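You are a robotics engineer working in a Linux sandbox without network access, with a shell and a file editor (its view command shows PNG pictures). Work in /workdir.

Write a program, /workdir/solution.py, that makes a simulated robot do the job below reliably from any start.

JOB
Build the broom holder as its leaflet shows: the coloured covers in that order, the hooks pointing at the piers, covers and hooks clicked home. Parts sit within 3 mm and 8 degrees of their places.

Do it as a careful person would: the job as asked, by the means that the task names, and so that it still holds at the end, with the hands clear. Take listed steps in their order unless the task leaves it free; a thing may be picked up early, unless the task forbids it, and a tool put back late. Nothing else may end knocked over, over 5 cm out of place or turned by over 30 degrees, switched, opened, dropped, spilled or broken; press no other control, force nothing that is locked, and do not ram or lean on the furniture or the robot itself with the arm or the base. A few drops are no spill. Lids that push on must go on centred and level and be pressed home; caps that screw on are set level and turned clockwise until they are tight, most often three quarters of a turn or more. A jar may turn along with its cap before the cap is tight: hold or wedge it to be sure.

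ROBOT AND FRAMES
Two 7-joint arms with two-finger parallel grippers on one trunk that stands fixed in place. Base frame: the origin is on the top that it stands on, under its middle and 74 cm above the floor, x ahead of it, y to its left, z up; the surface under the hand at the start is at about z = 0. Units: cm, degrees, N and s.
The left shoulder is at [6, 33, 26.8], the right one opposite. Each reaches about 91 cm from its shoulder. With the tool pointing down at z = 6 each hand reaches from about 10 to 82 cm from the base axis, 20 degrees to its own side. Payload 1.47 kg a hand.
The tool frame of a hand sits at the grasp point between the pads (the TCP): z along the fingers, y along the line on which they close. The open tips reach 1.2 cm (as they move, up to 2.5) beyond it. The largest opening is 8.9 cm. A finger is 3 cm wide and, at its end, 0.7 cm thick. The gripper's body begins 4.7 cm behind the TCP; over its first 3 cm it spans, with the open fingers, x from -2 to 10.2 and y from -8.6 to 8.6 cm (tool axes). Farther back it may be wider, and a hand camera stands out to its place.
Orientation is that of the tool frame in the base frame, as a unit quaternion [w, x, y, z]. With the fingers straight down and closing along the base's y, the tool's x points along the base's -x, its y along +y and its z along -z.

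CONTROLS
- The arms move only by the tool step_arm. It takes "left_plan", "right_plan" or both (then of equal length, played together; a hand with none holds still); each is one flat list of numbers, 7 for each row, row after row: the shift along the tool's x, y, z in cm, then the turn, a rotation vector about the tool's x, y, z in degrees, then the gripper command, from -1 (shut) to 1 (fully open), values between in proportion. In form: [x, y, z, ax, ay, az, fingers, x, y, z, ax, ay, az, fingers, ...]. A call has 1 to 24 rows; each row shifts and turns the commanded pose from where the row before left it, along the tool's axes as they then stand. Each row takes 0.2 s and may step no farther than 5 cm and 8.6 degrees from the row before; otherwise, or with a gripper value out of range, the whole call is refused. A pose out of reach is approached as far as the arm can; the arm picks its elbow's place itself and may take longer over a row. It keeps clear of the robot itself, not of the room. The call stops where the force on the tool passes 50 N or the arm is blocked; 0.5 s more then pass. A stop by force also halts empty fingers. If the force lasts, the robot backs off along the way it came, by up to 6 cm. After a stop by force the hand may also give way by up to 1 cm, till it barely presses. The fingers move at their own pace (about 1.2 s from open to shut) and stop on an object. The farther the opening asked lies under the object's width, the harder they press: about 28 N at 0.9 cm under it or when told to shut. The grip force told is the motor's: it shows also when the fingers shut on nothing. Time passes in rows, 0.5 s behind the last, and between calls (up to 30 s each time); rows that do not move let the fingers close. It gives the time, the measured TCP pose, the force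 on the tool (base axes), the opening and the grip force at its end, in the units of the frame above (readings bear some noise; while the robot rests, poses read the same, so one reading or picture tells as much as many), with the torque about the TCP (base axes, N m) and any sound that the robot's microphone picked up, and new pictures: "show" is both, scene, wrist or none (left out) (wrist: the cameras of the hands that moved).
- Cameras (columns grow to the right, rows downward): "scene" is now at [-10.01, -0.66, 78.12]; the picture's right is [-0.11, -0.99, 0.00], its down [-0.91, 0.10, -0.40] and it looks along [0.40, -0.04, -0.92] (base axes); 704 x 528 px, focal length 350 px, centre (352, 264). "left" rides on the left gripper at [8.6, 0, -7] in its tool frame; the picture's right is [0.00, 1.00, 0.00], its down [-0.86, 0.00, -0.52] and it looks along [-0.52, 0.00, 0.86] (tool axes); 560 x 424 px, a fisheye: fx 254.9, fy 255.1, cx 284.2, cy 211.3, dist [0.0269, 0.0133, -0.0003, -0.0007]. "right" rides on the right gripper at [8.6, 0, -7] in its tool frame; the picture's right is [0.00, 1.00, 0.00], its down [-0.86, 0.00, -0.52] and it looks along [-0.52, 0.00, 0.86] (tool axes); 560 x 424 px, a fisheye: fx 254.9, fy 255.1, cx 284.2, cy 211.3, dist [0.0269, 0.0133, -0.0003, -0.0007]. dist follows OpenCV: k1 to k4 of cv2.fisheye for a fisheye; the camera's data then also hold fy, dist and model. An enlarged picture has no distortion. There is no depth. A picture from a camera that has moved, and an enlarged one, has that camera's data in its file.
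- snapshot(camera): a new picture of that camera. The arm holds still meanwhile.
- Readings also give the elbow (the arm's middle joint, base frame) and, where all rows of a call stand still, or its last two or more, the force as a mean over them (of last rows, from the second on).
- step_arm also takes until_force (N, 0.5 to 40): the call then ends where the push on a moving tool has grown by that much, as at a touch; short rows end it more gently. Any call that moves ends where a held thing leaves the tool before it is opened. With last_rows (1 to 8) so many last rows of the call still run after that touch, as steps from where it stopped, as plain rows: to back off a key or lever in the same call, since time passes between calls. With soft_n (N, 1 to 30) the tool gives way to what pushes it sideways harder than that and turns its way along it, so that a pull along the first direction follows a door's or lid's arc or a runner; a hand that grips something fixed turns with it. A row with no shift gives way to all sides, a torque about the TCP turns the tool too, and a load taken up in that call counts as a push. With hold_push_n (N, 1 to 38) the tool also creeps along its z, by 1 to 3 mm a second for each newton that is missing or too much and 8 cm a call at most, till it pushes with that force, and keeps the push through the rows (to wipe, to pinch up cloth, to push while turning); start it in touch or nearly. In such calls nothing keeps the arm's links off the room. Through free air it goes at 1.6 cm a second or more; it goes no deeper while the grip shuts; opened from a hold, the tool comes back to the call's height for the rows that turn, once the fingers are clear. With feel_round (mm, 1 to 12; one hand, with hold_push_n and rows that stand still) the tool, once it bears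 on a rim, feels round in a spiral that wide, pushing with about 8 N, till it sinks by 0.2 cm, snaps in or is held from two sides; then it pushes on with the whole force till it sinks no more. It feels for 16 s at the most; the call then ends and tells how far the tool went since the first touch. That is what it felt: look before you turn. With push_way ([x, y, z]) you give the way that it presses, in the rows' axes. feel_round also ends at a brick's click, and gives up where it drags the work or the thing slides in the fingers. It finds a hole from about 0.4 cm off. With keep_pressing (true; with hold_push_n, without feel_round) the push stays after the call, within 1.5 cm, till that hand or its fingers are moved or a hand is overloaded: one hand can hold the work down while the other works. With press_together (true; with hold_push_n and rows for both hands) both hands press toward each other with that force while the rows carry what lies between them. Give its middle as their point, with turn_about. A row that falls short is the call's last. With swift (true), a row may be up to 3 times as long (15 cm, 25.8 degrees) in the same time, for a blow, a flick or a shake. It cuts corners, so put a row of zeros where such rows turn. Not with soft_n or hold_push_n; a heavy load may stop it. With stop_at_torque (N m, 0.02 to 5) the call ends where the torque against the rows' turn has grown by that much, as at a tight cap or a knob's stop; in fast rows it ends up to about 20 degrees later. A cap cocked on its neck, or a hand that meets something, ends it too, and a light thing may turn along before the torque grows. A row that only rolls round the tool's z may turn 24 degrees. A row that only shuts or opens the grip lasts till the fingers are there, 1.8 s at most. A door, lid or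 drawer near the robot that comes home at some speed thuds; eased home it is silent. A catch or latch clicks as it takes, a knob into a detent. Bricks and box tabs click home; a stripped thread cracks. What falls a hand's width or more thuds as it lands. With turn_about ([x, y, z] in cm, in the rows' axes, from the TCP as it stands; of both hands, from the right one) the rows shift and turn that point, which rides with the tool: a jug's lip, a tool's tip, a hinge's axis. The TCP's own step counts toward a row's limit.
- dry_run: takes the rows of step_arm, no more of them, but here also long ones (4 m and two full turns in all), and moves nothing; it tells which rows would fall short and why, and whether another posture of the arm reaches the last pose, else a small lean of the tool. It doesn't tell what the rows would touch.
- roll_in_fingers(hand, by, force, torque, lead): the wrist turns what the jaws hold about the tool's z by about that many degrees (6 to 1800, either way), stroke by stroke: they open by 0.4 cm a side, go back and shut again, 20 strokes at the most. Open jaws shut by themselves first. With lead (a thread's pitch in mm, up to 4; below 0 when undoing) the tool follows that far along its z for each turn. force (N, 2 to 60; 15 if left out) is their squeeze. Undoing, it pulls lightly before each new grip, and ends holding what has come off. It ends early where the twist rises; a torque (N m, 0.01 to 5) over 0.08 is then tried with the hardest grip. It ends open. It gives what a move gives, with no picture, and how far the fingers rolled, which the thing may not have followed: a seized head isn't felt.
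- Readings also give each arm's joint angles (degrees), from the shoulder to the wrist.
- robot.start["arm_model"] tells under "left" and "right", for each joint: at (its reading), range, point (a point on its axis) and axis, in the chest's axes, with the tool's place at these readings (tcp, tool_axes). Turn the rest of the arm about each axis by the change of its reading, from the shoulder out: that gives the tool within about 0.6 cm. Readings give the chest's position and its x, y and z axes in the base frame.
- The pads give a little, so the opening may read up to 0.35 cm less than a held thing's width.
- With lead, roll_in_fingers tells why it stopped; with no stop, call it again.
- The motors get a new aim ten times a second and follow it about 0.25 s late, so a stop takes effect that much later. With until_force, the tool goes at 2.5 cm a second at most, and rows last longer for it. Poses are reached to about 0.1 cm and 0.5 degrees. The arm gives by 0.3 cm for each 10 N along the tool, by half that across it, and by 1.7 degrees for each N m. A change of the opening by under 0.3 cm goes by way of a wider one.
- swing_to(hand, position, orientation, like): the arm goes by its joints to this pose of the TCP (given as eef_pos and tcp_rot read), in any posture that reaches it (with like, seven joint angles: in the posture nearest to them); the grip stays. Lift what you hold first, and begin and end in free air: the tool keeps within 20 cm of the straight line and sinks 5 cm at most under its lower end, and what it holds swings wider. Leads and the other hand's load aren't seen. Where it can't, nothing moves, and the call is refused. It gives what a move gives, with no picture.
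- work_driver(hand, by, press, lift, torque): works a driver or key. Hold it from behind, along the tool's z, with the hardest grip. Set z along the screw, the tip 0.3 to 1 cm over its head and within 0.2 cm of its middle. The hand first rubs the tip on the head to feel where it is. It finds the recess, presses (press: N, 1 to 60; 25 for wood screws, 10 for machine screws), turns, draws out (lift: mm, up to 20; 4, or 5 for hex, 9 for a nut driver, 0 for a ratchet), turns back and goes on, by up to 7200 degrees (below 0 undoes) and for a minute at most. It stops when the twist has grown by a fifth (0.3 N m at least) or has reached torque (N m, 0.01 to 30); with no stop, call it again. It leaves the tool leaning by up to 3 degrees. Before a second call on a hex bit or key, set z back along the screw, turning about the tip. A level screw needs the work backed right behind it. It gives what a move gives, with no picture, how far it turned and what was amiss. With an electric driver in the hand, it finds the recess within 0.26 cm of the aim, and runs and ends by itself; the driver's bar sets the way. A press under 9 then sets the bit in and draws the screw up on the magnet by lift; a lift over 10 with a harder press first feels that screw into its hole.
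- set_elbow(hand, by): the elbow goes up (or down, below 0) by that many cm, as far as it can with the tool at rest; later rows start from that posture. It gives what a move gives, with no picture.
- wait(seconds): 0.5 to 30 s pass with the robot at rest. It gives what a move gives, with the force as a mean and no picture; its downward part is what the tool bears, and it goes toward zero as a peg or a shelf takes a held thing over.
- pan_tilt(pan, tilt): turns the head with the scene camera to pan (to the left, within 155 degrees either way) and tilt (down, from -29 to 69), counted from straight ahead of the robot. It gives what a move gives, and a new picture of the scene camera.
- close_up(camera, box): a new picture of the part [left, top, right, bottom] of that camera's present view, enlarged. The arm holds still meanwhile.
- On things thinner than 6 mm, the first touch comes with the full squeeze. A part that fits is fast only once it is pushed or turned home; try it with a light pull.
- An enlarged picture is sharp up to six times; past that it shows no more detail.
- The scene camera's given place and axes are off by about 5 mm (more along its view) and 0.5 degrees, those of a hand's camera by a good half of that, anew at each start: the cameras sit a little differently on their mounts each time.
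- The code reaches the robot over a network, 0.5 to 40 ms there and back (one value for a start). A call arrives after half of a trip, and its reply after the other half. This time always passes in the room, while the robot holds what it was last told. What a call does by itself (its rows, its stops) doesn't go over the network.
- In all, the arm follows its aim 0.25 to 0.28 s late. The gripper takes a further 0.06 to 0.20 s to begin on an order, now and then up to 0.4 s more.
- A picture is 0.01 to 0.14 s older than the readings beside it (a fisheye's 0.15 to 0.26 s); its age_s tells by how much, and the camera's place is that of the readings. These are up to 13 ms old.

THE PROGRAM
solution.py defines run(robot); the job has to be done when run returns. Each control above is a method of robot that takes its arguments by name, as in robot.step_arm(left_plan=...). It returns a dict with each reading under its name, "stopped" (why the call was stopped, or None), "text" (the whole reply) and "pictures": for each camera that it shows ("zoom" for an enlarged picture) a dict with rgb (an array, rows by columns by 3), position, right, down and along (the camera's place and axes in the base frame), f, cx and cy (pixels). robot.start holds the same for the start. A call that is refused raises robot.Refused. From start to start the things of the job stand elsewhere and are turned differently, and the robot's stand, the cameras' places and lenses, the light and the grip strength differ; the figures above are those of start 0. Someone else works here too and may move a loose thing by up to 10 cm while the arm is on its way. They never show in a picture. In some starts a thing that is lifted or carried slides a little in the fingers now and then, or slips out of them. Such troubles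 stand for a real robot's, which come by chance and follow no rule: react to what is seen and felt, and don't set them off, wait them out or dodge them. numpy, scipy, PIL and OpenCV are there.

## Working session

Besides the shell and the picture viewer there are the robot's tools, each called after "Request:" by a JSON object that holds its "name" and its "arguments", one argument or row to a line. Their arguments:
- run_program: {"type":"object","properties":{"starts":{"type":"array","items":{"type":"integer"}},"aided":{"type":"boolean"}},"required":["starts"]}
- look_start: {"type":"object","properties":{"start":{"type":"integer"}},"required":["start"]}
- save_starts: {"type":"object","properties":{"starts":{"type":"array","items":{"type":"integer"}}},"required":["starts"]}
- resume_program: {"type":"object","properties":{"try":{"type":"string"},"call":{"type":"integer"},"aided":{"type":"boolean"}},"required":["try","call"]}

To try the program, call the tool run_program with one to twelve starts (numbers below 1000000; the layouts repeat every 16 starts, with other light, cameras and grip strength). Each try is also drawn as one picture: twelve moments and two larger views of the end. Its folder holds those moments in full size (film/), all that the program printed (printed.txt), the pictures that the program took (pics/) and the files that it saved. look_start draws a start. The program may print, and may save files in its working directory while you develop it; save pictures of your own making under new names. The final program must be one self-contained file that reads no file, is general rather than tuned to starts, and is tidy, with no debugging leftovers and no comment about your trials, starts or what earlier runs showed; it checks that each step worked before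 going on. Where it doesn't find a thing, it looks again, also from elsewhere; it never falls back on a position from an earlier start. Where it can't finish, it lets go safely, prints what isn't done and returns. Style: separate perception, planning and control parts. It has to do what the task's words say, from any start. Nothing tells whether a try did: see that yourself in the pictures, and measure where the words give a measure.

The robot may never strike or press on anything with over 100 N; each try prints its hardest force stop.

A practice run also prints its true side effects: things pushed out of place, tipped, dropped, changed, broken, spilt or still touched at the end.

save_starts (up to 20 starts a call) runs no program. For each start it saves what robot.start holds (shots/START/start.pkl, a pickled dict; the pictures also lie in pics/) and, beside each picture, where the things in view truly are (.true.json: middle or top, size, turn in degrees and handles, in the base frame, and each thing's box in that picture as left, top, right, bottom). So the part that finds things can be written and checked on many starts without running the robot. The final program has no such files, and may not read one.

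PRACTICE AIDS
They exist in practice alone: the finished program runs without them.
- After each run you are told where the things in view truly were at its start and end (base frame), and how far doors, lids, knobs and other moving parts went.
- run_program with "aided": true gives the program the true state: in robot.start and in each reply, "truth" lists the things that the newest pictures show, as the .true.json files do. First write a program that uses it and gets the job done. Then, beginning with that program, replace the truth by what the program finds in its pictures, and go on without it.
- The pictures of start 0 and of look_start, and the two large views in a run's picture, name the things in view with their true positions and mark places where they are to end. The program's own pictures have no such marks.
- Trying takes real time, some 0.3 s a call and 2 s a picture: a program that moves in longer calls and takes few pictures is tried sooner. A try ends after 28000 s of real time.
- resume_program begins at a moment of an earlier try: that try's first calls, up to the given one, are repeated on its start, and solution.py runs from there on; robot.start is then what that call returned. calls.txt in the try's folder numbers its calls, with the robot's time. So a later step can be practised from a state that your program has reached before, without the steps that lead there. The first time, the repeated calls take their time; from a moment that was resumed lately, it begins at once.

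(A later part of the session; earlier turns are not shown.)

```bash
cd /workdir; cat src/g_grasps.py
```

```text
# --------------------------------------------------------------------------
# Planning 2: where to look from, how to grip, and where to put things down
# --------------------------------------------------------------------------

CRUISE = 9.8  # the hands and their loads travel above this height
CLUTTER = block((-30, 90), (-120, 120), (0, 7.3))


def facing_down(camera_heading, lean=0.0):
    """The tool's axes with the camera on that side of it; a lean tips the camera's side up."""
    return turn(Z, camera_heading) @ turn(Y, -lean) @ turn(X, 180)


def camera_at(hand, point, axes):
    """The tool pose with these axes that puts the camera at a point."""
    return shift(*(point - (axes @ hand.camera.mount)[:3, 3])) @ axes


def barriers(world, hand):
    """What a hand's whole arm has to keep clear of."""
    return world.fixtures + world.keep_outs + world.room() + [hand.arm.other_arm]


def airspace(world, hand):
    return Obstacles(barriers(world, hand) + [CLUTTER])


def in_reach(hand, paths, costs, world, batch=8):
    """Yield (cost, path, postures) for those paths of tool poses that the arm can follow, cheap ones first."""
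    order = [k for k in np.argsort(costs) if np.isfinite(costs[k])]
    tall, ready = Obstacles(barriers(world, hand) + [CLUTTER.at(shift(0, 0, -5))]), []
    for first in range(0, len(order), batch):
        chosen = order[first:first + batch]
        for k, postures, strain in zip(chosen, *hand.arm.reach([paths[k] for k in chosen], hand.posture, tall)):
            if postures is not None:
                heapq.heappush(ready, (costs[k] + strain, k, postures))
        while ready and (first + batch >= len(order) or ready[0][0] < costs[order[first + batch]] + 0.7):
            cost, k, postures = heapq.heappop(ready)
            yield cost, paths[k], postures


def look_poses(hand, world, point, distance, taken):
    """Yield tool poses and postures that show a point from another side than the views taken, from afar if need be."""
    axes = np.array([facing_down(h, lean) for lean in (-15, 0, 15, 30, 45, 60) for h in range(0, 360, 15)])
    sight = (axes @ hand.camera.mount)[:, :3, :3] @ unit(np.array([0, -0.12, 1]))
    slant = np.degrees(np.arccos(-sight[:, 2]))
    costs = ((slant - 33) / 30) ** 2 + 0.004 * np.array([gap(T, hand.tool)[1] for T in axes])
    for view in taken:
        apart = np.degrees(np.arccos(np.clip(sight @ unit(point - view.camera[:3, 3]), -1, 1)))
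        costs += 4 * np.maximum(0, 1 - apart / 60) ** 2
    costs += 0.5 * sum(solid.meets(point, -sight, distance) for solid in world.solids())
    costs += 2.0 * world.behind_cloth(point, point - sight)
    for solid, aside in itertools.product(world.tall_things(), ring(2.0, 0, corners=4)):
        costs += 1.0 * solid.meets(point + aside, -sight, distance)
    further = np.array([0.0, 5.0, 11.0])
    poses = np.array([camera_at(hand, point - (distance + extra) * ray, T) for extra in further for ray, T in zip(sight, axes)])
    costs = (costs + 0.15 * further[:, None]).ravel() + 0.5 * np.maximum(0, hand.arm.foot[0] - poses[:, 0, 3])
    costs[airspace(world, hand).least(poses, hand.riders(), 3.0) < 2.0] = np.inf
    for _, (pose,), (posture,) in in_reach(hand, poses[:, None], costs, world):
        yield pose, posture


def thickness(solids, xs, zs):
    """For a grid in x and z, the least and the greatest y of the solids (nan where there is none)."""
    cells = np.stack(np.meshgrid(xs, [0.0], zs, [1.0], indexing='ij'), -1)[:, 0, :, 0]
    low, high = np.full((2, len(xs), len(zs)), np.nan)
    for solid in solids:
        slope = np.where(np.abs(solid.planes[:, 1]) < 1e-6, 1e-6, solid.planes[:, 1])
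        y = -(cells @ solid.planes.T) / slope
        first, last = y[..., slope < 0].max(-1), y[..., slope > 0].min(-1)
        low = np.fmin(low, np.where(first < last, first, np.nan))
        high = np.fmax(high, np.where(first < last, last, np.nan))
    return low, high


@dataclass(eq=False)
class Grip:
    """The tool's pose in a part's frame, the width held, and how poor the hold is."""

    pose: np.ndarray
    width: float
    cost: float


def grips_along(shape, axes):
    """All grips with the tool in these axes, the firmest first."""
    solids = placed(shape.solids, inverse(axes))
    corners = carry(inverse(axes), shape.corners)
    (x0, _, z0), (x1, _, z1) = corners.min(0), corners.max(0)
    xs, zs = np.arange(x0 + 0.03, x1, 0.08), np.arange(z0 + 0.03, z1, 0.08)
    low, high = thickness(solids, xs, zs)
    x, z = np.meshgrid(xs, zs, indexing='ij')
    sides = np.arange(-2.7, 2.8, 0.3) + carry(inverse(axes), shape.middle)[0]
    grips = []
    for side, tip in itertools.product(sides, np.arange(z0 + 0.3, min(z0 + 3.0, z1 + 0.9), 0.12)):
        beyond = np.where(np.isnan(low), np.inf, np.maximum(np.abs(x - side) - 1.5, z - tip))
        if (beyond < -0.08).sum() < 4:
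            continue
        left, right = low[beyond < 0.15].min(), high[beyond < 0.15].max()
        pinched = (beyond < -0.08) & (low < left + 0.04) & (high > right - 0.04)
        if pinched.sum() < 4 or right - left < 0.6:
            continue
        across, along, width = x[pinched], z[pinched], round(right - left, 1)
        cost = (0.25 / np.hypot(across.std(), along.std()) + 0.06 / (along.std() + 0.02)
                + 0.2 * abs(across.mean() - side) + 0.15 * max(0, tip - z0 - 2.1) + 0.02 * width)
        grips.append(Grip(axes @ shift(side, (left + right) / 2, tip - finger_tip(width)), width, cost))
    return sorted(grips, key=lambda grip: grip.cost)


@functools.lru_cache(maxsize=None)
def grip_families(kind):
    """Lists of grips, one list for each way in which the tool may stand to the part."""
    angles = range(-90, 90, 15) if len(kind.symmetries) > 1 else range(-180, 180, 15)
    families = []
    for closing, angle in itertools.product(kind.pinches, angles):
        along = X if closing[2] else -Z
        families.append(grips_along(kind.shape, frame(np.cross(closing, along), closing, along, (0, 0, 0)) @ turn(Y, angle)))
    return [family for family in families if family]


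def tilt_of(poses):
    return np.degrees(np.arccos(np.clip(-poses[..., 2, 2], -1, 1)))


class Site:
    """A place to fetch a part from or to bring it to: the part's possible poses there, and what is round it."""

    SLACK = 0.8  # the least by which the fingers open wider than the part

    def __init__(self, world, part, poses, costs=0.0, steepest=66.0, fussiness=0.5, leeways=(0.1, 0.3, 1.0)):
        self.world, self.shape, self.poses = world, part.kind.shape, np.reshape(poses, (-1, 4, 4))
        self.costs, self.steepest, self.fussiness = costs + np.zeros(len(poses)), steepest, fussiness
        self.leeways = leeways  # by how much the fingers' margin may be cut, step by step, once the part is held
        self.obstacles, self.cloths = Obstacles(world.solids(part) + world.keep_outs), Obstacles(world.cloths)
        self.middles = (self.poses @ [*self.shape.middle, 1])[:, :3]

    def leaning(self, grip):
        """For each of the part's poses, what the tool's tilt costs with this grip."""
        tools = self.poses @ grip
        level = np.abs(tools[:, 2, 1]) < 0.7
        return np.where(level & (tilt_of(tools) <= self.steepest), self.costs + self.fussiness * (tilt_of(tools) / 45) ** 2, np.inf)

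    def least_lean(self, family):
        return self.leaning(family[0].pose).min(initial=np.inf)

    def crowding(self, grip, width, leeway=0.0):
        """For each of the part's poses, what tilt and lack of room for the fingers cost with this grip."""
        costs, tools = self.leaning(grip), self.poses @ grip
        wide, shut = finger_points(round(width + self.SLACK, 1)), finger_points(width)
        for points in (wide[::9], np.vstack([wide, shut])):
            open_ = np.flatnonzero(np.isfinite(costs))
            if len(open_):
                costs[open_[self.obstacles.least(tools[open_], points, 0.2) < 0.1 - leeway]] = np.inf
        open_ = np.flatnonzero(np.isfinite(costs))
        if len(open_):
            costs[open_] += 1.2 * (0.6 - self.obstacles.least(shift(0, 0, 0.5) @ tools[open_], wide, 0.6))
            deep = -self.cloths.least(tools[open_], wide, 0.0, table=False)
            costs[open_] += np.where(deep > 1.5 + np.maximum(self.world.in_cloth(self.middles[open_]), 0), np.inf, 0.5 * deep)
        return costs

    def path(self, pose, grip, width):
        """The tool's poses: drawn back from the part, at it, and with the part lifted clear."""
        tool = pose @ grip
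        tips = carry(tool, finger_points(width))[:, 2].min()
        lowest = min(tips, carry(pose, self.shape.corners)[:, 2].min())
        back = max((CRUISE - tips) / -tool[2, 2], 4.0)
        return np.array([tool @ shift(0, 0, -back), tool, shift(0, 0, CRUISE - lowest) @ tool])

    def ways(self, hand, grip, width, leeway=0.0):
        """Yield (cost, path, postures) for the ways in which a hand can visit the site with this grip."""
        costs = self.crowding(grip, width, leeway)
        paths = [self.path(pose, grip, width) if np.isfinite(cost) else None for pose, cost in zip(self.poses, costs)]
        wide, tall = finger_points(round(width + self.SLACK, 1)), Obstacles(self.world.room() + [hand.arm.other_arm])
        for k in np.flatnonzero(np.isfinite(costs)):
            back, at, up = paths[k]
            swept = np.array([nudge(at, share * difference(end, at)) for end in (back, up) for share in (0, 0.08, 0.2, 0.4, 0.7, 1)])
            body = self.obstacles.least(swept, PALM_POINTS, 2.0).min()
            free = tall.least(swept, np.vstack([wide[::4], PALM_POINTS]), 4.0, table=False).min()
            if min(body - 0.5, free - 1.3, self.obstacles.least(swept, wide, 0.2).min() - 0.08) < -leeway:
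                costs[k] = np.inf
            costs[k] += 0.3 * (2 - body) + 0.8 * (4 - free) + 0.002 * gap(at, hand.tool)[1]
            costs[k] += 2.0 * self.world.behind_cloth(self.middles[k], (back @ hand.camera.mount)[:3, 3])[0]
        yield from in_reach(hand, paths, costs, self.world)

    def opening(self, tool, width):
        """How wide the fingers may open there."""
        options = [round(width + slack, 1) for slack in (1.8, 1.3, self.SLACK)]
        free = [self.obstacles.least((shift(0, 0, 0.4) @ tool)[None], finger_points(wide), 0.35)[0] for wide in options]
        return options[np.argmax(np.array(free) >= free[-1] - 0.02)]


def best_grip(family, source, target):
    """The grip of a family that suits both sites best, and its cost."""
    best, least = None, np.inf
    floor = source.least_lean(family) + target.least_lean(family)
    for grip in family:
        if grip.cost + floor > least - 0.03:
            break
        cost = grip.cost + source.crowding(grip.pose, grip.width).min()
        if cost < least:
            cost += target.crowding(grip.pose, grip.width).min()
        if cost < least:
            best, least = grip, cost
    return best, least


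def plan_picks(hands, kind, source, target):
    """Yield (hand, grip, path, postures) for picks after which the same hand can visit the target, best first.

    The first of the hands is preferred.
    """
    queue, count = [], itertools.count()
    for family in grip_families(kind):
        bound = family[0].cost + source.least_lean(family) + target.least_lean(family)
        if np.isfinite(bound):
            heapq.heappush(queue, (bound, next(count), 'family', family))
    while queue:
        _, _, stage, item = heapq.heappop(queue)
        if stage == 'family':
            grip, cost = best_grip(item, source, target)
            for rank, hand in enumerate(hands if grip else ()):
                heapq.heappush(queue, (cost + 0.8 * rank, next(count), 'grip', (hand, grip, 0.8 * rank)))
        elif stage == 'grip':
            hand, grip, extra = item
            picks = list(itertools.islice(source.ways(hand, grip.pose, grip.width), 2))
            for placing, _, _ in itertools.islice(target.ways(hand, grip.pose, grip.width), 1 if picks else 0):
                for picking, path, postures in picks:
                    cost = grip.cost + picking + placing + extra - 1.5
                    heapq.heappush(queue, (cost, next(count), 'pick', (hand, grip, path, postures)))
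        else:
            yield item


def free_spots(world, hands, part, most):
    """Points on the table or in a tray with room round them and in easy reach, the best first, with their costs."""
    cells = np.mgrid[12:54:1.5, -63:64:1.5, :1].reshape(3, -1).T
    solids = world.solids(part) + world.cloths
    room, headroom = (Obstacles(solid for solid in solids if solid.corners[:, 2].max() > z).clearance(cells + z * Z, most, False)
                      for z, most in ((0.7, 6.0), (2.8, 16.0)))
    radius = np.array([np.linalg.norm(cells - hand.arm.foot, axis=1) for hand in hands])
    costs = 0.03 * np.abs(radius - 40).min(0) + 0.012 * np.linalg.norm(cells - part.middle * [1, 1, 0], axis=1)
    costs += 0.15 * (6 - room) + 0.05 * (16 - headroom) + np.where(room < 3.3, np.inf, 0)
    spots = []
    while len(spots) < most and np.isfinite(costs.min()):
        cell = cells[costs.argmin()]
        spots.append((cell + world.floor(cell) * Z, costs.min()))
        costs[np.linalg.norm(cells - cell, axis=1) < 9] = np.inf
    return spots


def resting_site(world, hands, part, rests):
    """The site of the poses in which a part may be put down where there is room."""
    kind, poses, costs = part.kind, [], []
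    for (spot, toll), (rest, cost) in itertools.product(free_spots(world, hands, part, 6), rests):
        corners = carry(rest, kind.shape.corners)
        lying = shift(*-carry(rest, kind.shape.middle)[:2], -corners[:, 2].min()) @ rest
        outward = min((spot - hand.arm.foot for hand in hands), key=np.linalg.norm)
        for yaw, symmetry in itertools.product(range(0, 360, 30), kind.symmetries[::max(len(kind.symmetries) // 4, 1)]):
            poses.append(shift(*spot) @ turn(Z, yaw) @ lying @ symmetry)
            costs.append(cost + toll + 0.6 * abs(unit(outward) @ poses[-1][:3, 2]))
    return Site(world, part, poses, np.array(costs) - min(costs, default=0))


def lying_site(world, part):
    return Site(world, part, part.pose @ part.kind.symmetries)


def seat_site(world, part):
    """The site of all the empty seats that suit a part; those far from the hooks' tray are filled first."""
    seats = [world.rail @ seat for seat in world.seats_for(part.kind, part.colour)]
    poses = np.concatenate([seat @ part.kind.symmetries for seat in seats])
    far = np.linalg.norm(poses[:, :2, 3] - world.trays[1][:2, 3], axis=1) * (part.kind is HOOKS)
    return Site(world, part, poses, 0.03 * (far.max() - far), steepest=50.0, fussiness=1.0, leeways=(0.1, 0.3))


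def leads_on(world, hands, part):
    """Whether a part that lay in this pose could be taken to its seat, or at least be stood up."""
    targets = [seat_site(world, part)]
    if abs(part.pose[2, 2]) < 0.9:
        targets.append(resting_site(world, hands, part, part.kind.rests[:1]))
    return any(next(plan_picks(hands, part.kind, lying_site(world, part), target), None) for target in targets)


def ways_out(world, part):
    """Level shifts that take a lying part to where it has more room, the best first."""
    floor = world.floor(part.middle)
    solids = world.solids(part) + world.cloths + placed(world.keep_outs, shift(0, 0, -5))
    around = Obstacles(solid for solid in solids if solid.corners[:, 2].max() > floor + 0.2)
    outline = np.vstack([skin(solid, 0.5) for solid in part.solids]) * [1, 1, 0] + Z * (floor + 0.2)
    lengths, found = np.arange(0, 8.1, 0.5), []
    for way in ring(1.0, 0):
        free = around.clearance(outline + lengths[:, None, None] * way, 3.0, table=False).min(1)
        gain = np.where((np.minimum.accumulate(free) > free[0] - 0.1) & (lengths > 2), free - free[0] - 0.1 * lengths, 0)
        found.append((gain.max(), lengths[gain.argmax()] * way))
    return [move for gain, move in sorted(found, key=lambda item: -item[0]) if gain > 0.2]


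def top_of(part):
    """The point on top of a part, above its middle."""
    points = np.vstack([skin(solid, 0.3) for solid in part.solids])
    middle = carry(part.pose, part.kind.shape.middle * Z)[:2]
    aside = np.linalg.norm(points[:, :2] - middle, axis=1)
    return np.append(middle, points[aside < aside.min() + 0.4, 2].max())


def spot_behind(world, part, move):
    """A point just above the floor, from which finger tips can push a part along."""
    middle, way = top_of(part), unit(move)
    rear = ((middle - carry(part.pose, part.kind.shape.corners)) @ way).max()
    return np.append((middle - (rear + 1.2) * way)[:2], world.floor(middle) + 0.2)


def touching_ways(world, hand, part, spot, move):
    """Yield (cost, path, postures) for setting the shut finger tips on a spot by a part, and shifting them on from there."""
    paths, costs = [], []
    for side, lean, camera in itertools.product(range(0, 360, 15), (0, 15, 25, 35, 45), (0, 90, 180, 270)):
        if lean or not camera:
            axes = turn(Z, side) @ turn(Y, lean) @ facing_down(camera)
            tips = carry(axes, rectangle(1.5, 0.7, finger_tip(0)))
            at = shift(*spot - [*tips.mean(0)[:2], tips[:, 2].min()]) @ axes
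            paths.append([at @ shift(0, 0, (CRUISE + 1 - spot[2]) / at[2, 2]), at, shift(*move) @ at])
            costs.append(0.03 * lean + 0.3 * abs(at[:3, 0] @ move) + 0.004 * gap(at, hand.tool)[1])
    paths, body = np.array(paths), np.vstack([finger_points(0.0), PALM_POINTS])
    back, at, end = shift(0, 0, 0.15) @ paths.transpose(1, 0, 2, 3)
    around = Obstacles(world.solids(part) + world.keep_outs)
    free = [around.least(poses, body, 0.5) for poses in (back, *np.linspace(at, end, 2 + int(np.linalg.norm(move))))]
    free = np.min(free + [Obstacles(part.solids).least(at, body, 0.5)], 0)
    yield from in_reach(hand, paths, np.where(free > 0.05, costs - 2 * free, np.inf), world)
```

```bash
cd /workdir; cat src/j_job.py
```

```text
# --------------------------------------------------------------------------
# Control 3: picking, fitting and checking, in the order of the leaflet
# --------------------------------------------------------------------------

class Job(Scout):
    """Builds the holder."""

    HOVER = 0.35  # how far above the first contact a guarded descent begins
    AIMS = np.vstack([np.zeros((2, 3)), ring(0.17, 0, corners=6)[[0, 3, 1, 4, 2, 5]]])  # the tries at a seat
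    PATIENCE = 9000.0  # seconds on the robot's clock

    def __init__(self, robot):
        super().__init__(robot)
        self.failed = []  # the tool poses of the picks that have not worked
        self.mislaid = []  # parts to be looked for, near their last poses
        self.unsure = True  # whether the table has to be surveyed
        self.tries_left = 0  # to fit the part that is held, before it is put down
        self.presses = Counter()

    # ---- picking

    def approach(self, part, target):
        """Bring a hand to where it can see a part and take it with a grip that suits the target."""
        source = lying_site(self.world, part)
        plans = plan_picks(self.nearest_first(part.middle), part.kind, source, target)
        fresh = (plan for plan in plans if not any((np.array(gap(plan[2][1], T)) < (0.6, 12)).all() for T in self.failed))
        for hand, grip, path, postures in itertools.islice(fresh, 12):
            hand.set_opening(source.opening(path[1], grip.width))
            if self.go(hand, path[0], postures[0]) and hand.can_glide(path[1:]):
                return hand, grip, path
        return None

    def confirm(self, hand, part):
        """See that a part still lies where it was found; gives the small move by which it is off."""
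        view, others = hand.view(part.middle, 4.5), self.world.near(part.middle, 12, part)
        self.world.allow_for_cloth([view], part.middle, part.material)
        guess = slid([view], part.kind.shape, part.pose, 0.5, others)
        T, share = fit_shape([view], part.kind.shape, guess, level_doubt(0.3, 0.01, 3), (0.25, 0.12, 0.06), others)
        if share < 0.5:
            self.mislay(part)
            raise Setback(f'the {part.name} was not where it had been')
        move, part.pose = T @ inverse(part.pose), T
        return move

    def mislay(self, part):
        self.world.loose.remove(part)
        self.mislaid.append(part)

    def pick(self, part, hand, grip, path):
        """Take the part from where the hand hovers, and lift it clear."""
        self.failed.append(path[1])
        back, at, lifted = self.confirm(hand, part) @ path
        if gap(back, hand.aim)[0] > 0.1:
            hand.swing(back)
        hand.glide(at, 0.5, until_force=6.0)
        reached, wide = gap(hand.tool, at)[0] < 0.45, hand.opening
        if reached:
            hand.set_opening(0)
        if not reached or abs(hand.width - grip.width) > 0.35:
            hand.set_opening(wide)
            hand.glide(back, 1.0)
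            self.mislay(part)
            raise Setback(f'the {part.name} was not gripped')
        self.failed.pop()
        held = inverse(grip.pose)
        off = difference(inverse(hand.tool) @ at @ held, held) * [1, 0, 1, 0, 1, 0]
        self.world.loose.remove(part)
        hand.load, hand.held_width = Part(part.kind, nudge(held, off), part.colour), hand.width
        hand.glide(lifted, 0.5, until_force=25.0)

    def poise(self, part, spot, move=np.zeros(3)):
        """Bring a hand to a part, to set its shut finger tips on a spot; gives the hand and its path, if there is one."""
        for hand in self.nearest_first(spot):
            for _, path, postures in itertools.islice(touching_ways(self.world, hand, part, spot, move), 4):
                hand.set_opening(0)
                if self.go(hand, path[0], postures[0]) and hand.can_glide(path[1:]):
                    return hand, path
        return None, None

    def free_up(self, part):
        """Get a part that lies hemmed in into the open: push it from behind, or else draw it along by its top."""
        for behind, move in itertools.product((True, False), ways_out(self.world, part)):
            hand, path = self.poise(part, spot_behind(self.world, part, move) if behind else top_of(part), move)
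            if not hand:
                continue
            back, at, end = self.confirm(hand, part) @ path
            if behind and not hand.glide(at, 0.5, until_force=4.0):
                hand.glide(end, 0.35, until_force=4.0)
            elif not behind and not hand.glide(at @ shift(0, 0, -1.2), 0.5, until_force=4.0):
                hand.glide(at @ shift(0, 0, 0.3), 0.15, until_force=2.0)
                hand.glide(shift(*move) @ hand.aim, 0.35, hold_push_n=4.0, push_way=(-at[2, :3]).tolist())
                hand.aim = hand.tool
            hand.glide(shift(*back[:3, 3] - at[:3, 3] - 0.1 * move) @ hand.aim, 1.0)
            part.pose = shift(*0.6 * move) @ part.pose
            self.mislay(part)
            raise Setback(f'the {part.name} lay too tight to be gripped')

    # ---- carrying

    def sight_load(self, hand, lower=None):
        """Measure how the part sits in the fingers; a touch may suggest how much lower it is than thought."""
        guess, kind = hand.tool @ hand.load.pose, hand.load.kind
        view = hand.view(carry(guess, kind.shape.middle), 4.0)
        guess = view.tool @ hand.load.pose
        hand.load.pose = inverse(view.tool) @ find_load(view, kind, guess, None if lower is None else guess[2, 3] - lower)

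    def bring(self, hand, site, suits=lambda pose: True):
        """Carry the load to above the best of a site's poses, one that suits if there is any; gives that pose."""
        held = hand.load.pose
        for leeway in site.leeways:
            some, others = itertools.tee(itertools.islice(site.ways(hand, inverse(held), hand.width, leeway), 16))
            ways = itertools.chain((way for way in some if suits(way[1][1] @ held)), others)
            for _, (back, at, lifted), postures in itertools.islice(ways, 6):
                if self.go(hand, lifted, postures[2]) and hand.can_glide([at, back]):
                    return at @ held
        raise NoWay(f'there is no way to bring the {hand.load.name} to its place')

    def deliver(self, hand, site, **wishes):
        """Bring the load to a site and measure it there; plans anew if it has slid in the fingers."""
        for _ in range(3):
            held = hand.load.pose
            pose = self.bring(hand, site, **wishes)
            self.sight_load(hand)
            if alike(hand.load.kind, held, hand.load.pose, 0.3, 5):
                break
        return pose

    def let_go(self, hand, site):
        """Open the fingers and draw them back along themselves."""
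        opening = site.opening(hand.tool, hand.width)
        hand.load = None
        hand.set_opening(opening)
        tips = carry(hand.aim, finger_points(hand.width))[:, 2].min()
        hand.glide(hand.aim @ shift(0, 0, -max((CRUISE - tips) / -hand.aim[2, 2], 4.0)), 1.0)

    def put_down(self, hand, site):
        """Set the load down at a resting site."""
        part = hand.load
        pose = self.deliver(hand, site, suits=lambda T: leads_on(self.world, self.hands, Part(part.kind, T, part.colour)))
        goal = pose @ inverse(part.pose)
        hand.swing(shift(0, 0, 1.0) @ goal)
        hand.glide(shift(0, 0, -0.8) @ goal, 0.15, until_force=2.5)
        self.let_go(hand, site)
        self.mislaid.append(Part(part.kind, pose, part.colour))

    def set_down_here(self, hand):
        """Lower the load till it touches something, and let go."""
        part = hand.load
        hand.glide(shift(0, 0, -hand.aim[2, 3]) @ hand.aim, 0.4, until_force=2.5)
        hand.load = None
        hand.set_opening(hand.width + 1.5)
        self.mislaid.append(Part(part.kind, hand.tool @ part.pose, part.colour))
        self.rise(hand)

    def get_rid(self, hand):
        """Put the load down somewhere, as well as the grip on it allows."""
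        part = Part(hand.load.kind, hand.tool @ hand.load.pose)
        rests = (*part.kind.rests, (facing_down(0) @ hand.load.pose, 3.0))
        try:
            self.put_down(hand, resting_site(self.world, [hand], part, rests))
        except NoWay:
            self.set_down_here(hand)

    # ---- fitting

    def push(self, hand, goal, clicks, forces=(4.0, 7.0, 10.0)):
        """Lower the hand in ever firmer touches till it is at the goal or a part snaps; gives its height above the goal.

        The hand stays bearing lightly on a part that has snapped, so that it does not pull it out again.
        """
        before = self.link.clicks
        for force in forces:
            hand.glide(shift(0, 0, -0.5) @ goal, 0.2, until_force=force)
            above = hand.tool[2, 3] - goal[2, 3]
            if self.link.clicks > before:
                hand.glide(shift(0, 0, -0.15) @ hand.aim)
                return 0.0
            if above < 0.15 and not clicks:
                break
        return above

    def insert(self, hand):
        """Fit the load to one of its seats."""
        world, part, kind = self.world, hand.load, hand.load.kind
        pose = self.deliver(hand, seat_site(world, part))
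        held = part.pose
        for aside in self.AIMS:
            pose = self.sight_rail(hand) @ pose
            goal = shift(*aside) @ pose @ inverse(part.pose)
            hover = shift(0, 0, kind.entry + self.HOVER) @ goal
            if not hand.swing(hover):
                raise Setback(f'the {part.name} did not get to its seat')
            clicks = self.link.clicks
            above = self.push(hand, goal, kind.clicks)
            if abs(above - 0.05) < 0.42 and (self.link.clicks > clicks or not kind.clicks or aside.any()):
                break
            self.rise(hand, 0.5)
            self.sight_load(hand, above - kind.entry if above > 0.5 else None)
            if not alike(kind, held, part.pose, 0.8, 10):
                raise Setback(f'the {part.name} slid in the fingers')
        else:
            self.tries_left = 0
            raise Setback(f'the {part.name} did not go in')
        self.let_go(hand, seat_site(world, part))
        part.pose = min(world.seats_for(kind, part.colour), key=lambda seat: misfit(kind, world.rail @ seat, pose)[0])
        world.fitted.append(part)
        self.check_fit(hand, part, [hand.view(carry(world.rail, part.middle), 4.5)])

    def sits_home(self, views, part):
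        """Whether a fitted part is seen in its seat."""
        seat = self.world.rail @ part.pose
        others = self.world.near(seat[:3, 3], 14, part)
        T, share = fit_shape(views, part.kind.shape, seat, [0.1, 0.1, 0.3, 2, 2, 3], (0.3, 0.15, 0.08), others)
        return share > 0.45 and alike(part.kind, T, seat, 0.25, 6)

    def unseat(self, part):
        """Take it that a fitted part lies somewhere near its seat."""
        self.world.fitted.remove(part)
        self.mislaid.append(Part(part.kind, self.world.rail @ part.pose, part.colour))

    def check_fit(self, hand, part, views):
        """See a part in its seat; if these views do not show it there, it has to be looked for."""
        if not self.sits_home(views, part):
            self.unseat(part)
            self.sight_rail(hand)
            raise Setback(f'the {part.name} is not seen in its seat')

    def press(self, part):
        """Press a fitted part down with the shut finger tips, and feel that it is as low as it should be."""
        self.presses[part] += 1
        seated = Part(part.kind, self.world.rail @ part.pose)
        hand, path = self.poise(seated, top_of(seated))
        if hand:
            back, at, _ = self.sight_rail(hand) @ path
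            above = self.push(hand, shift(0, 0, -0.1) @ at, True, (4.0, 8.0, 12.0)) if hand.swing(shift(0, 0, 1.5) @ at) else 0
            hand.glide(back)
            if above > 0.5:
                self.unseat(part)
                raise Setback(f'the {part.name} stands too high')

    def unclicked(self):
        """The covers and hooks that may not have snapped home, the likeliest first."""
        parts = [part for part in self.world.fitted[::-1] if part.kind.clicks]
        return sorted(parts, key=self.presses.__getitem__) if self.link.clicks < len(parts) else []

    # ---- the order of the work

    def fetch(self, kind):
        """Pick up the handiest part of a kind; if none can go straight to its seat, lay one down afresh or make room."""
        world = self.world
        parts = sorted((part for part in world.loose if part.kind is kind),
                       key=lambda part: (world.floor(part.middle) < PLATE_Z, abs(part.pose[2, 2]) < 0.9, -part.middle[1]))
        for part in parts:
            plan = self.approach(part, seat_site(world, part))
            if plan:
                self.tries_left = 2
                return self.pick(part, *plan)
        for rests, part in itertools.product((kind.rests[:1], kind.rests[1:]), parts):
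            site = resting_site(world, self.hands, part, rests)
            plan = self.approach(part, site)
            if plan:
                self.pick(part, *plan)
                return self.put_down(plan[0], site)
        self.failed.clear()
        for part in parts:
            if np.ptp(carry(part.pose, kind.shape.corners)[:, 2]) < 3.0:
                self.free_up(part)
        world.loose = [part for part in world.loose if part.kind is not kind]
        self.unsure = True
        raise Setback(f'no {kind.name} is found that can be gripped')

    def look_for(self, part):
        """Look for a part round its last pose; if it is not there, the whole table has to be surveyed."""
        lacking = self.world.lacking(part.kind, part.colour)
        self.inspect(part.middle, part.material)
        self.unsure |= self.world.lacking(part.kind, part.colour) >= lacking > 0

    def check_all(self):
        """See all covers and hooks in their seats; they keep the rollers and axles in theirs."""
        hand = self.nearest_first(self.world.rail[:3, 3])[0]
        views = self.rail_views(hand)
        self.world.rail = align_rail(views, self.world.assembly(), self.world.rail, 0.8)[0]
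        for part in [part for part in self.world.fitted if part.kind.clicks]:
            self.check_fit(hand, part, views)

    def advance(self):
        """Do the next thing that the job needs; tells whether it is done."""
        world = self.world
        hand = next((hand for hand in self.hands if hand.load), None)
        kind = next((kind for kind in STEPS if world.seats_for(kind)), None)
        to_press = [part for part in self.unclicked() if self.presses[part] < 2]
        if hand and self.tries_left:
            self.tries_left -= 1
            self.insert(hand)
        elif hand:
            self.get_rid(hand)
        elif self.mislaid:
            self.look_for(self.mislaid.pop())
        elif self.unsure:
            self.survey()
            self.unsure = False
        elif to_press:
            self.press(to_press[0])
        elif kind:
            self.fetch(kind)
        else:
            self.check_all()
            return True
        return False

    def build(self):
        self.begin()
        setbacks = 0
        while setbacks < 40 and self.link.readings['t'] < self.PATIENCE:
            try:
                if self.advance():
                    return
            except (Setback, self.link.robot.Refused) as setback:
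                print(f'Trying again: {setback}.')
                setbacks += 1
                if isinstance(setback, Slip):
                    self.mislaid.append(self.world.fallen(setback.part))

    def finish(self):
        """Let go of everything, clear the hands away and tell what is not done."""
        for hand in self.hands:
            if hand.load:
                with contextlib.suppress(Setback):
                    self.get_rid(hand)
        for hand in list(self.busy):
            self.park(hand)
        for kind in STEPS:
            if self.world.seats_for(kind):
                print(f'Not done: {len(self.world.seats_for(kind))} of the {kind.name}s are not fitted.')
        if self.unclicked():
            print('Not done: not all covers and hooks were heard to click home.')


def run(robot):
    job = Job(robot)
    try:
        job.build()
    finally:
        job.finish()
```

```bash
cd /workdir; cat src/0_head.py src/a_geometry.py src/b_models.py
```

```text
import contextlib
import functools
import heapq
import itertools
from collections import Counter
from dataclasses import dataclass

import cv2
import numpy as np
from scipy import ndimage
from scipy.spatial import ConvexHull
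from scipy.spatial.transform import Rotation

# --------------------------------------------------------------------------
# Geometry.  Poses are 4 x 4 matrices; units are cm, degrees and newtons.
# --------------------------------------------------------------------------

X, Y, Z = np.eye(3)


def unit(v):
    return v / np.linalg.norm(v, axis=-1, keepdims=True)


def shift(*p):
    T = np.eye(4)
    T[:3, 3] = p
    return T


def turn(axis, degrees=1.0):
    """The turn about an axis; with no angle given, the axis is a rotation vector."""
    T = np.eye(4)
    T[:3, :3] = cv2.Rodrigues(np.radians(degrees) * np.asarray(axis, float))[0]
    return T


def frame(x, y, z, origin):
    T = shift(*origin)
    T[:3, :3] = np.column_stack([x, y, z])
    return T


def inverse(T):
    return frame(*T[:3, :3], -T[:3, :3].T @ T[:3, 3])


def carry(T, points):
    return np.asarray(points, float) @ T[:3, :3].T + T[:3, 3]


def nudge(T, d):
    """T shifted by d[:3] and turned about its own origin by d[3:], both in the outer axes."""
    out = turn(d[3:]) @ T
    out[:3, 3] = T[:3, 3] + d[:3]
    return out


def difference(A, B):
    """The nudge that takes B to A."""
    spin = Rotation.from_matrix(A[:3, :3] @ B[:3, :3].T).as_rotvec(degrees=True)
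    return np.concatenate([A[:3, 3] - B[:3, 3], spin])


def gap(A, B):
    """Distance and angle between two poses."""
    d = difference(A, B)
    return np.linalg.norm(d[:3]), np.linalg.norm(d[3:])


def heading(v):
    return np.degrees(np.arctan2(v[1], v[0]))


def ring(radius, z, x=0.0, y=0.0, corners=24):
    a = np.linspace(0, 2 * np.pi, corners, endpoint=False)
    return np.column_stack([x + radius * np.cos(a), y + radius * np.sin(a), np.full(corners, z)])


def rectangle(half_x, half_y, z, x=0.0, y=0.0):
    return np.array([[x + i * half_x, y + j * half_y, z] for i, j in ((-1, -1), (1, -1), (1, 1), (-1, 1))])


class Solid:
    """A convex body, known by its corners and by the planes that bound it."""

    def __init__(self, corners, planes=None):
        self.corners = np.asarray(corners, float)
        if planes is None:
            planes = np.unique(ConvexHull(self.corners).equations.round(5), axis=0)
        self.planes = planes

    def at(self, T):
        return Solid(carry(T, self.corners), self.planes @ inverse(T))

    def clearance(self, points):
        """How far the points lie outside (a lower bound; negative inside)."""
        return (points @ self.planes[:, :3].T + self.planes[:, 3]).max(-1)

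    def meets(self, origin, rays, reach=np.inf):
        """Whether origin + t * ray is inside for some t between 0 and reach."""
        height = self.planes[:, :3] @ origin + self.planes[:, 3]
        slope = rays @ self.planes[:, :3].T
        t = -height / np.where(np.abs(slope) < 1e-9, 1e-9, slope)
        first = np.where(slope < 0, t, 0).max(1)
        last = np.where(slope < 0, np.inf, t).min(1)
        return np.maximum(first, 0) < np.minimum(last, reach)


def block(xs, ys, zs, bevel=0.0):
    corners = np.array(list(itertools.product(xs, ys, zs)), float)
    if bevel:
        inward = bevel * np.sign(corners.mean(0) - corners)
        corners = np.vstack([corners + inward * (1 - axis) for axis in np.eye(3)])
    return Solid(corners)


def drum(radius, z0, z1, x=0.0, y=0.0, bevel=0.0, corners=24):
    levels = [(radius, z0 + bevel), (radius, z1 - bevel)]
    if bevel:
        levels += [(radius - bevel, z0), (radius - bevel, z1)]
    return Solid(np.vstack([ring(r, z, x, y, corners) for r, z in levels]))


def placed(solids, T):
    return [solid.at(T) for solid in solids]


# --------------------------------------------------------------------------
# Models: the kit, what stands round it, and the gripper
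# --------------------------------------------------------------------------

class Shape:
    """Convex solids, the contrast of their outline (None: unused) and outlines marked on their faces."""

    def __init__(self, solids, contrast, marks=()):
        self.solids, self.contrast, self.marks = solids, contrast, list(marks)
        self.corners = np.vstack([solid.corners for solid in solids])
        self.middle = (self.corners.min(0) + self.corners.max(0)) / 2


# The rail's x runs from the pier that has no stud to the far end, its y from the sockets to the piers.
PLATE_HALF, PLATE_Z, PIER_Z, PIN_Z = (17.5, 4.2), 3.2, 6.0, 6.9
PIER_XS, PIER_Y, SOCKET_Y = (-16.0, -8.0, 0.0, 8.0, 16.0), 1.4, -3.0
AXLE_XS = tuple(x - 3.0 for x in PIER_XS[1:])
RAIL = Shape(
    [block((-19.5, 19.5), (-4.8, 4.8), (0, 1.8)), block((-17.5, 17.5), (-4.2, 4.2), (1.8, PLATE_Z))]
    + [block((x - 0.75, x + 0.75), (PIER_Y - 1.9, PIER_Y + 1.9), (PLATE_Z, PIER_Z)) for x in PIER_XS]
    + [drum(0.4, PIER_Z, PIN_Z, x, PIER_Y, corners=8) for x in PIER_XS[1:]],
    None,
    [(rectangle(*PLATE_HALF, PLATE_Z), Z, -1)]
    + [(rectangle(0.52, 0.52, PLATE_Z, x, SOCKET_Y), Z, 1) for x in PIER_XS]
    + [(ring(0.415, PLATE_Z, x, PIER_Y), Z, 1) for x in AXLE_XS])

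# Each part's origin is the middle of its underside as it is fitted; a hook's nose points along y.
AXLE = Shape([drum(0.4, 0, 4.9, bevel=0.12)], 0, [(ring(0.28, 4.9), Z, 0), (ring(0.28, 0), -Z, 0)])
ROLLER = Shape([drum(1.7, 0, 2.72, bevel=0.1, corners=32)], 1,
               [(ring(0.44, 2.6), Z, 1), (ring(0.44, 0.12), -Z, 1)])
COVER = Shape([block((-2.38, 2.38), (-1.88, 1.88), (0, 1.1), 0.03)], 0,
              [(ring(0.47, z, x), side, 1) for x in (-1.5, 1.5) for z, side in ((1.1, Z), (0.0, -Z))])
COVER_TOP = rectangle(2.38, 1.88, 1.1)
COLOURS = ('red', 'yellow', 'green', 'blue')
HOOK_COLLAR = block((-0.8, 0.8), (-0.8, 0.8), (1.1, 1.43), 0.08)
HOOK = Shape([Solid(np.vstack([rectangle(0.39, 0.39, 0), rectangle(0.5, 0.5, 0.14), rectangle(0.5, 0.5, 1.1)])),
              HOOK_COLLAR,
              block((-0.56, 0.56), (-0.4, 0.4), (1.35, 4.3), 0.09),
              block((-0.56, 0.56), (-0.4, 1.48), (3.78, 4.5), 0.09)], 1)


@dataclass(eq=False)
class Kind:
    """What all parts of one sort have in common."""

    name: str
    shape: Shape
    symmetries: np.ndarray  # the poses that map the part onto itself
    pinches: tuple  # the axes along which fingers may close on it
    rests: tuple  # the turns in which it may be put down, each with a cost
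    seats: list  # where it goes, in the rail's frame
    entry: float  # how far above its seat it first meets the rail
    clicks: bool


def symmetries(shape, spins):
    flip = shift(*shape.middle) @ turn(X, 180) @ shift(*-shape.middle)
    return np.array([turn(Z, 360 * k / spins) @ end for end in (np.eye(4), flip) for k in range(spins)])


UPRIGHT = np.eye(4)
AXLES = Kind('axle', AXLE, symmetries(AXLE, 18), (Y, Z), ((turn(X, 90), 0),),
             [shift(x, PIER_Y, 2.0) for x in AXLE_XS], 1.2, False)
ROLLERS = Kind('roller', ROLLER, symmetries(ROLLER, 18), (Y,), ((UPRIGHT, 0),),
               [shift(x, PIER_Y, PLATE_Z) for x in AXLE_XS], PIN_Z - PLATE_Z, False)
COVERS = Kind('cover', COVER, symmetries(COVER, 2), (Y, X), ((UPRIGHT, 0),),
              [shift(x + 1.5, PIER_Y, PIER_Z) for x in AXLE_XS], PIN_Z - PIER_Z, True)
HOOKS = Kind('hook', HOOK, np.array([UPRIGHT]), (X, -X, Y, -Y, Z, -Z),
             ((turn(X, -1.5), 0), (turn(X, 98), 1.0), (turn(X, -75), 1.2), (turn(Y, 94), 2.0), (turn(Y, -94), 2.0)),
             [shift(x, SOCKET_Y, 2.1) for x in PIER_XS], 1.1, True)
STEPS = (AXLES, ROLLERS, COVERS, HOOKS)

# By the material that a search goes for: the tint by which it shows from near, and the kinds made of it.
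MATERIALS = {'black': ('dark', (HOOKS, ROLLERS)), **{colour: (colour, (COVERS,)) for colour in COLOURS},
             'steel': ('steel', (AXLES,))}

CLOTH_COLOURS, CLOTH_Z = ('red', 'yellow', 'green'), 5.0
TRAY_HALF, TRAY_FLOOR, TRAY_RIM = np.array([13.96, 9.96]), 0.4, 1.4
RACK_X, RACK_AXLE_YS = -9.5, (-6.6, -2.2, 2.2, 6.6)


def tray_shape(racks, hole):
    """A tray with racks, each given by its x, its height and the y of its holes."""
    x, y = TRAY_HALF
    solids = [block((-x, x), (-y, y), (0, TRAY_FLOOR))]
    for s in (-1, 1):
        solids += [block((s * (x - 0.3), s * x), (-y, y), (0, TRAY_RIM)),
                   block((-x, x), (s * (y - 0.3), s * y), (0, TRAY_RIM))]
        solids += [block((s * (x - 0.65), s * x), (t * (y - 0.65), t * y), (0, TRAY_RIM)) for t in (-1, 1)]
    marks = [(rectangle(x - 0.15, y - 0.15, TRAY_RIM), Z, 1)]
    for x, z, ys in racks:
        solids.append(block((x - 1.1, x + 1.1), (ys[0] - 1.1, ys[-1] + 1.1), (0, z)))
        marks += [(rectangle(1.1, ys[-1] + 1.1, z, x), Z, -1)] + [(rectangle(hole, hole, z, x, y), Z, 1) for y in ys if hole]
    return Shape(solids, None, marks)


AXLE_TRAY = tray_shape([(RACK_X, 1.8, RACK_AXLE_YS)], 0)
HOOK_TRAY = tray_shape([(-10.0, 1.6, (-5, 0, 5)), (-4.5, 1.6, (-2.5, 2.5))], 0.55)
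TRAYS = (AXLE_TRAY, HOOK_TRAY)

# The leaflet's origin is the middle of its lower edge; it leans back along x.  SHEET has x to the reader's right.
SHEET, SHEET_SIZE = turn(Y, 30) @ frame(-Y, Z, -X, (0, 21, 0)), np.array([42.0, 29.7])
SHEET_CORNERS = carry(SHEET, rectangle(*SHEET_SIZE / 2, 0, *SHEET_SIZE / 2))
LEAFLET = Shape([Solid(np.vstack([SHEET_CORNERS, SHEET_CORNERS[2:] * [1.1, 1, 0]]))], None,
                [(SHEET_CORNERS, SHEET[:3, 2], 0)])

# Kept clear of, in the leaflet's frame: the walls behind and beside the table, and the shelf above it.
ROOM = [block((17, 60), (-150, 150), (0, 120)), block((-120, 60), (-150, -86), (0, 120)),
        block((-4, 60), (-150, 150), (64, 120))]
HEAD_STAND = [drum(6.0, 0, 8.5, corners=12), block((-13, 8), (-3, 3), (8, 12)), block((-9, 2.5), (-4, 4), (12, 75))]


def finger_tip(width):
    """How far the finger tips reach beyond the TCP at this opening."""
    return np.sqrt(5.5 ** 2 - (width / 2 - 0.9) ** 2) - 2.99


@functools.lru_cache(maxsize=None)
def finger_solids(width):
    tip, inner = finger_tip(width), width / 2
    outer = max(5.5, inner + 4.2)
    solids = []
    for s in (-1, 1):
        link = ((inner + 0.3, 3.7), (inner + 1.7, 3.7), (outer, 6.5), (outer, 8.0), (inner + 0.3, 8.0))
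        solids += [block((-1.5, 1.5), (s * inner, s * (inner + 0.7)), (tip - 4.2, tip)),
                   block((-0.9, 0.9), (s * (inner + 0.5), s * (inner + 1.4)), (tip - 4.6, tip - 1.1)),
                   Solid([[x, s * y, tip - back] for x in (-1.2, 1.2) for y, back in link])]
    return solids


PALM = [Solid(np.vstack([rectangle(2.0, 5.2, -4.7), rectangle(3.3, 5.2, -9.0), rectangle(3.8, 4.4, -14.5)])),
        block((-5.6, -2.5), (-1.5, 1.5), (-11.7, -7.7)),
        block((-1.3, 1.3), (-1.3, 1.3), (-2.5, 0.1)).at(shift(8.6, 0, -7) @ turn(Y, -31.2)),
        Solid([[x, y, z - dz] for x, z in ((3, -11.0), (8.6, -7.8)) for y in (-1, 1) for dz in (0, 1.2)])]


def skin(solid, spacing):
    """Points spread over a solid's surface."""
    points = [solid.corners]
    for a, b, c in solid.corners[ConvexHull(solid.corners).simplices]:
        n = int(np.ceil(max(np.linalg.norm(b - a), np.linalg.norm(c - a), np.linalg.norm(c - b)) / spacing))
        points.append([a + (b - a) * i / n + (c - a) * j / n for i in range(n + 1) for j in range(n + 1 - i)])
    points = np.vstack(points)
    return points[np.unique(np.round(points / spacing), axis=0, return_index=True)[1]]


@functools.lru_cache(maxsize=None)
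def finger_points(width):
    """Points on the fingers, closest together at the tips."""
    fine, coarse = (np.vstack([skin(solid, spacing) for solid in finger_solids(width)]) for spacing in (0.45, 1.1))
    return np.vstack([fine[fine[:, 2] > finger_tip(width) - 1.6], coarse])


PALM_POINTS = np.vstack([skin(solid, 1.6) for solid in PALM])
```

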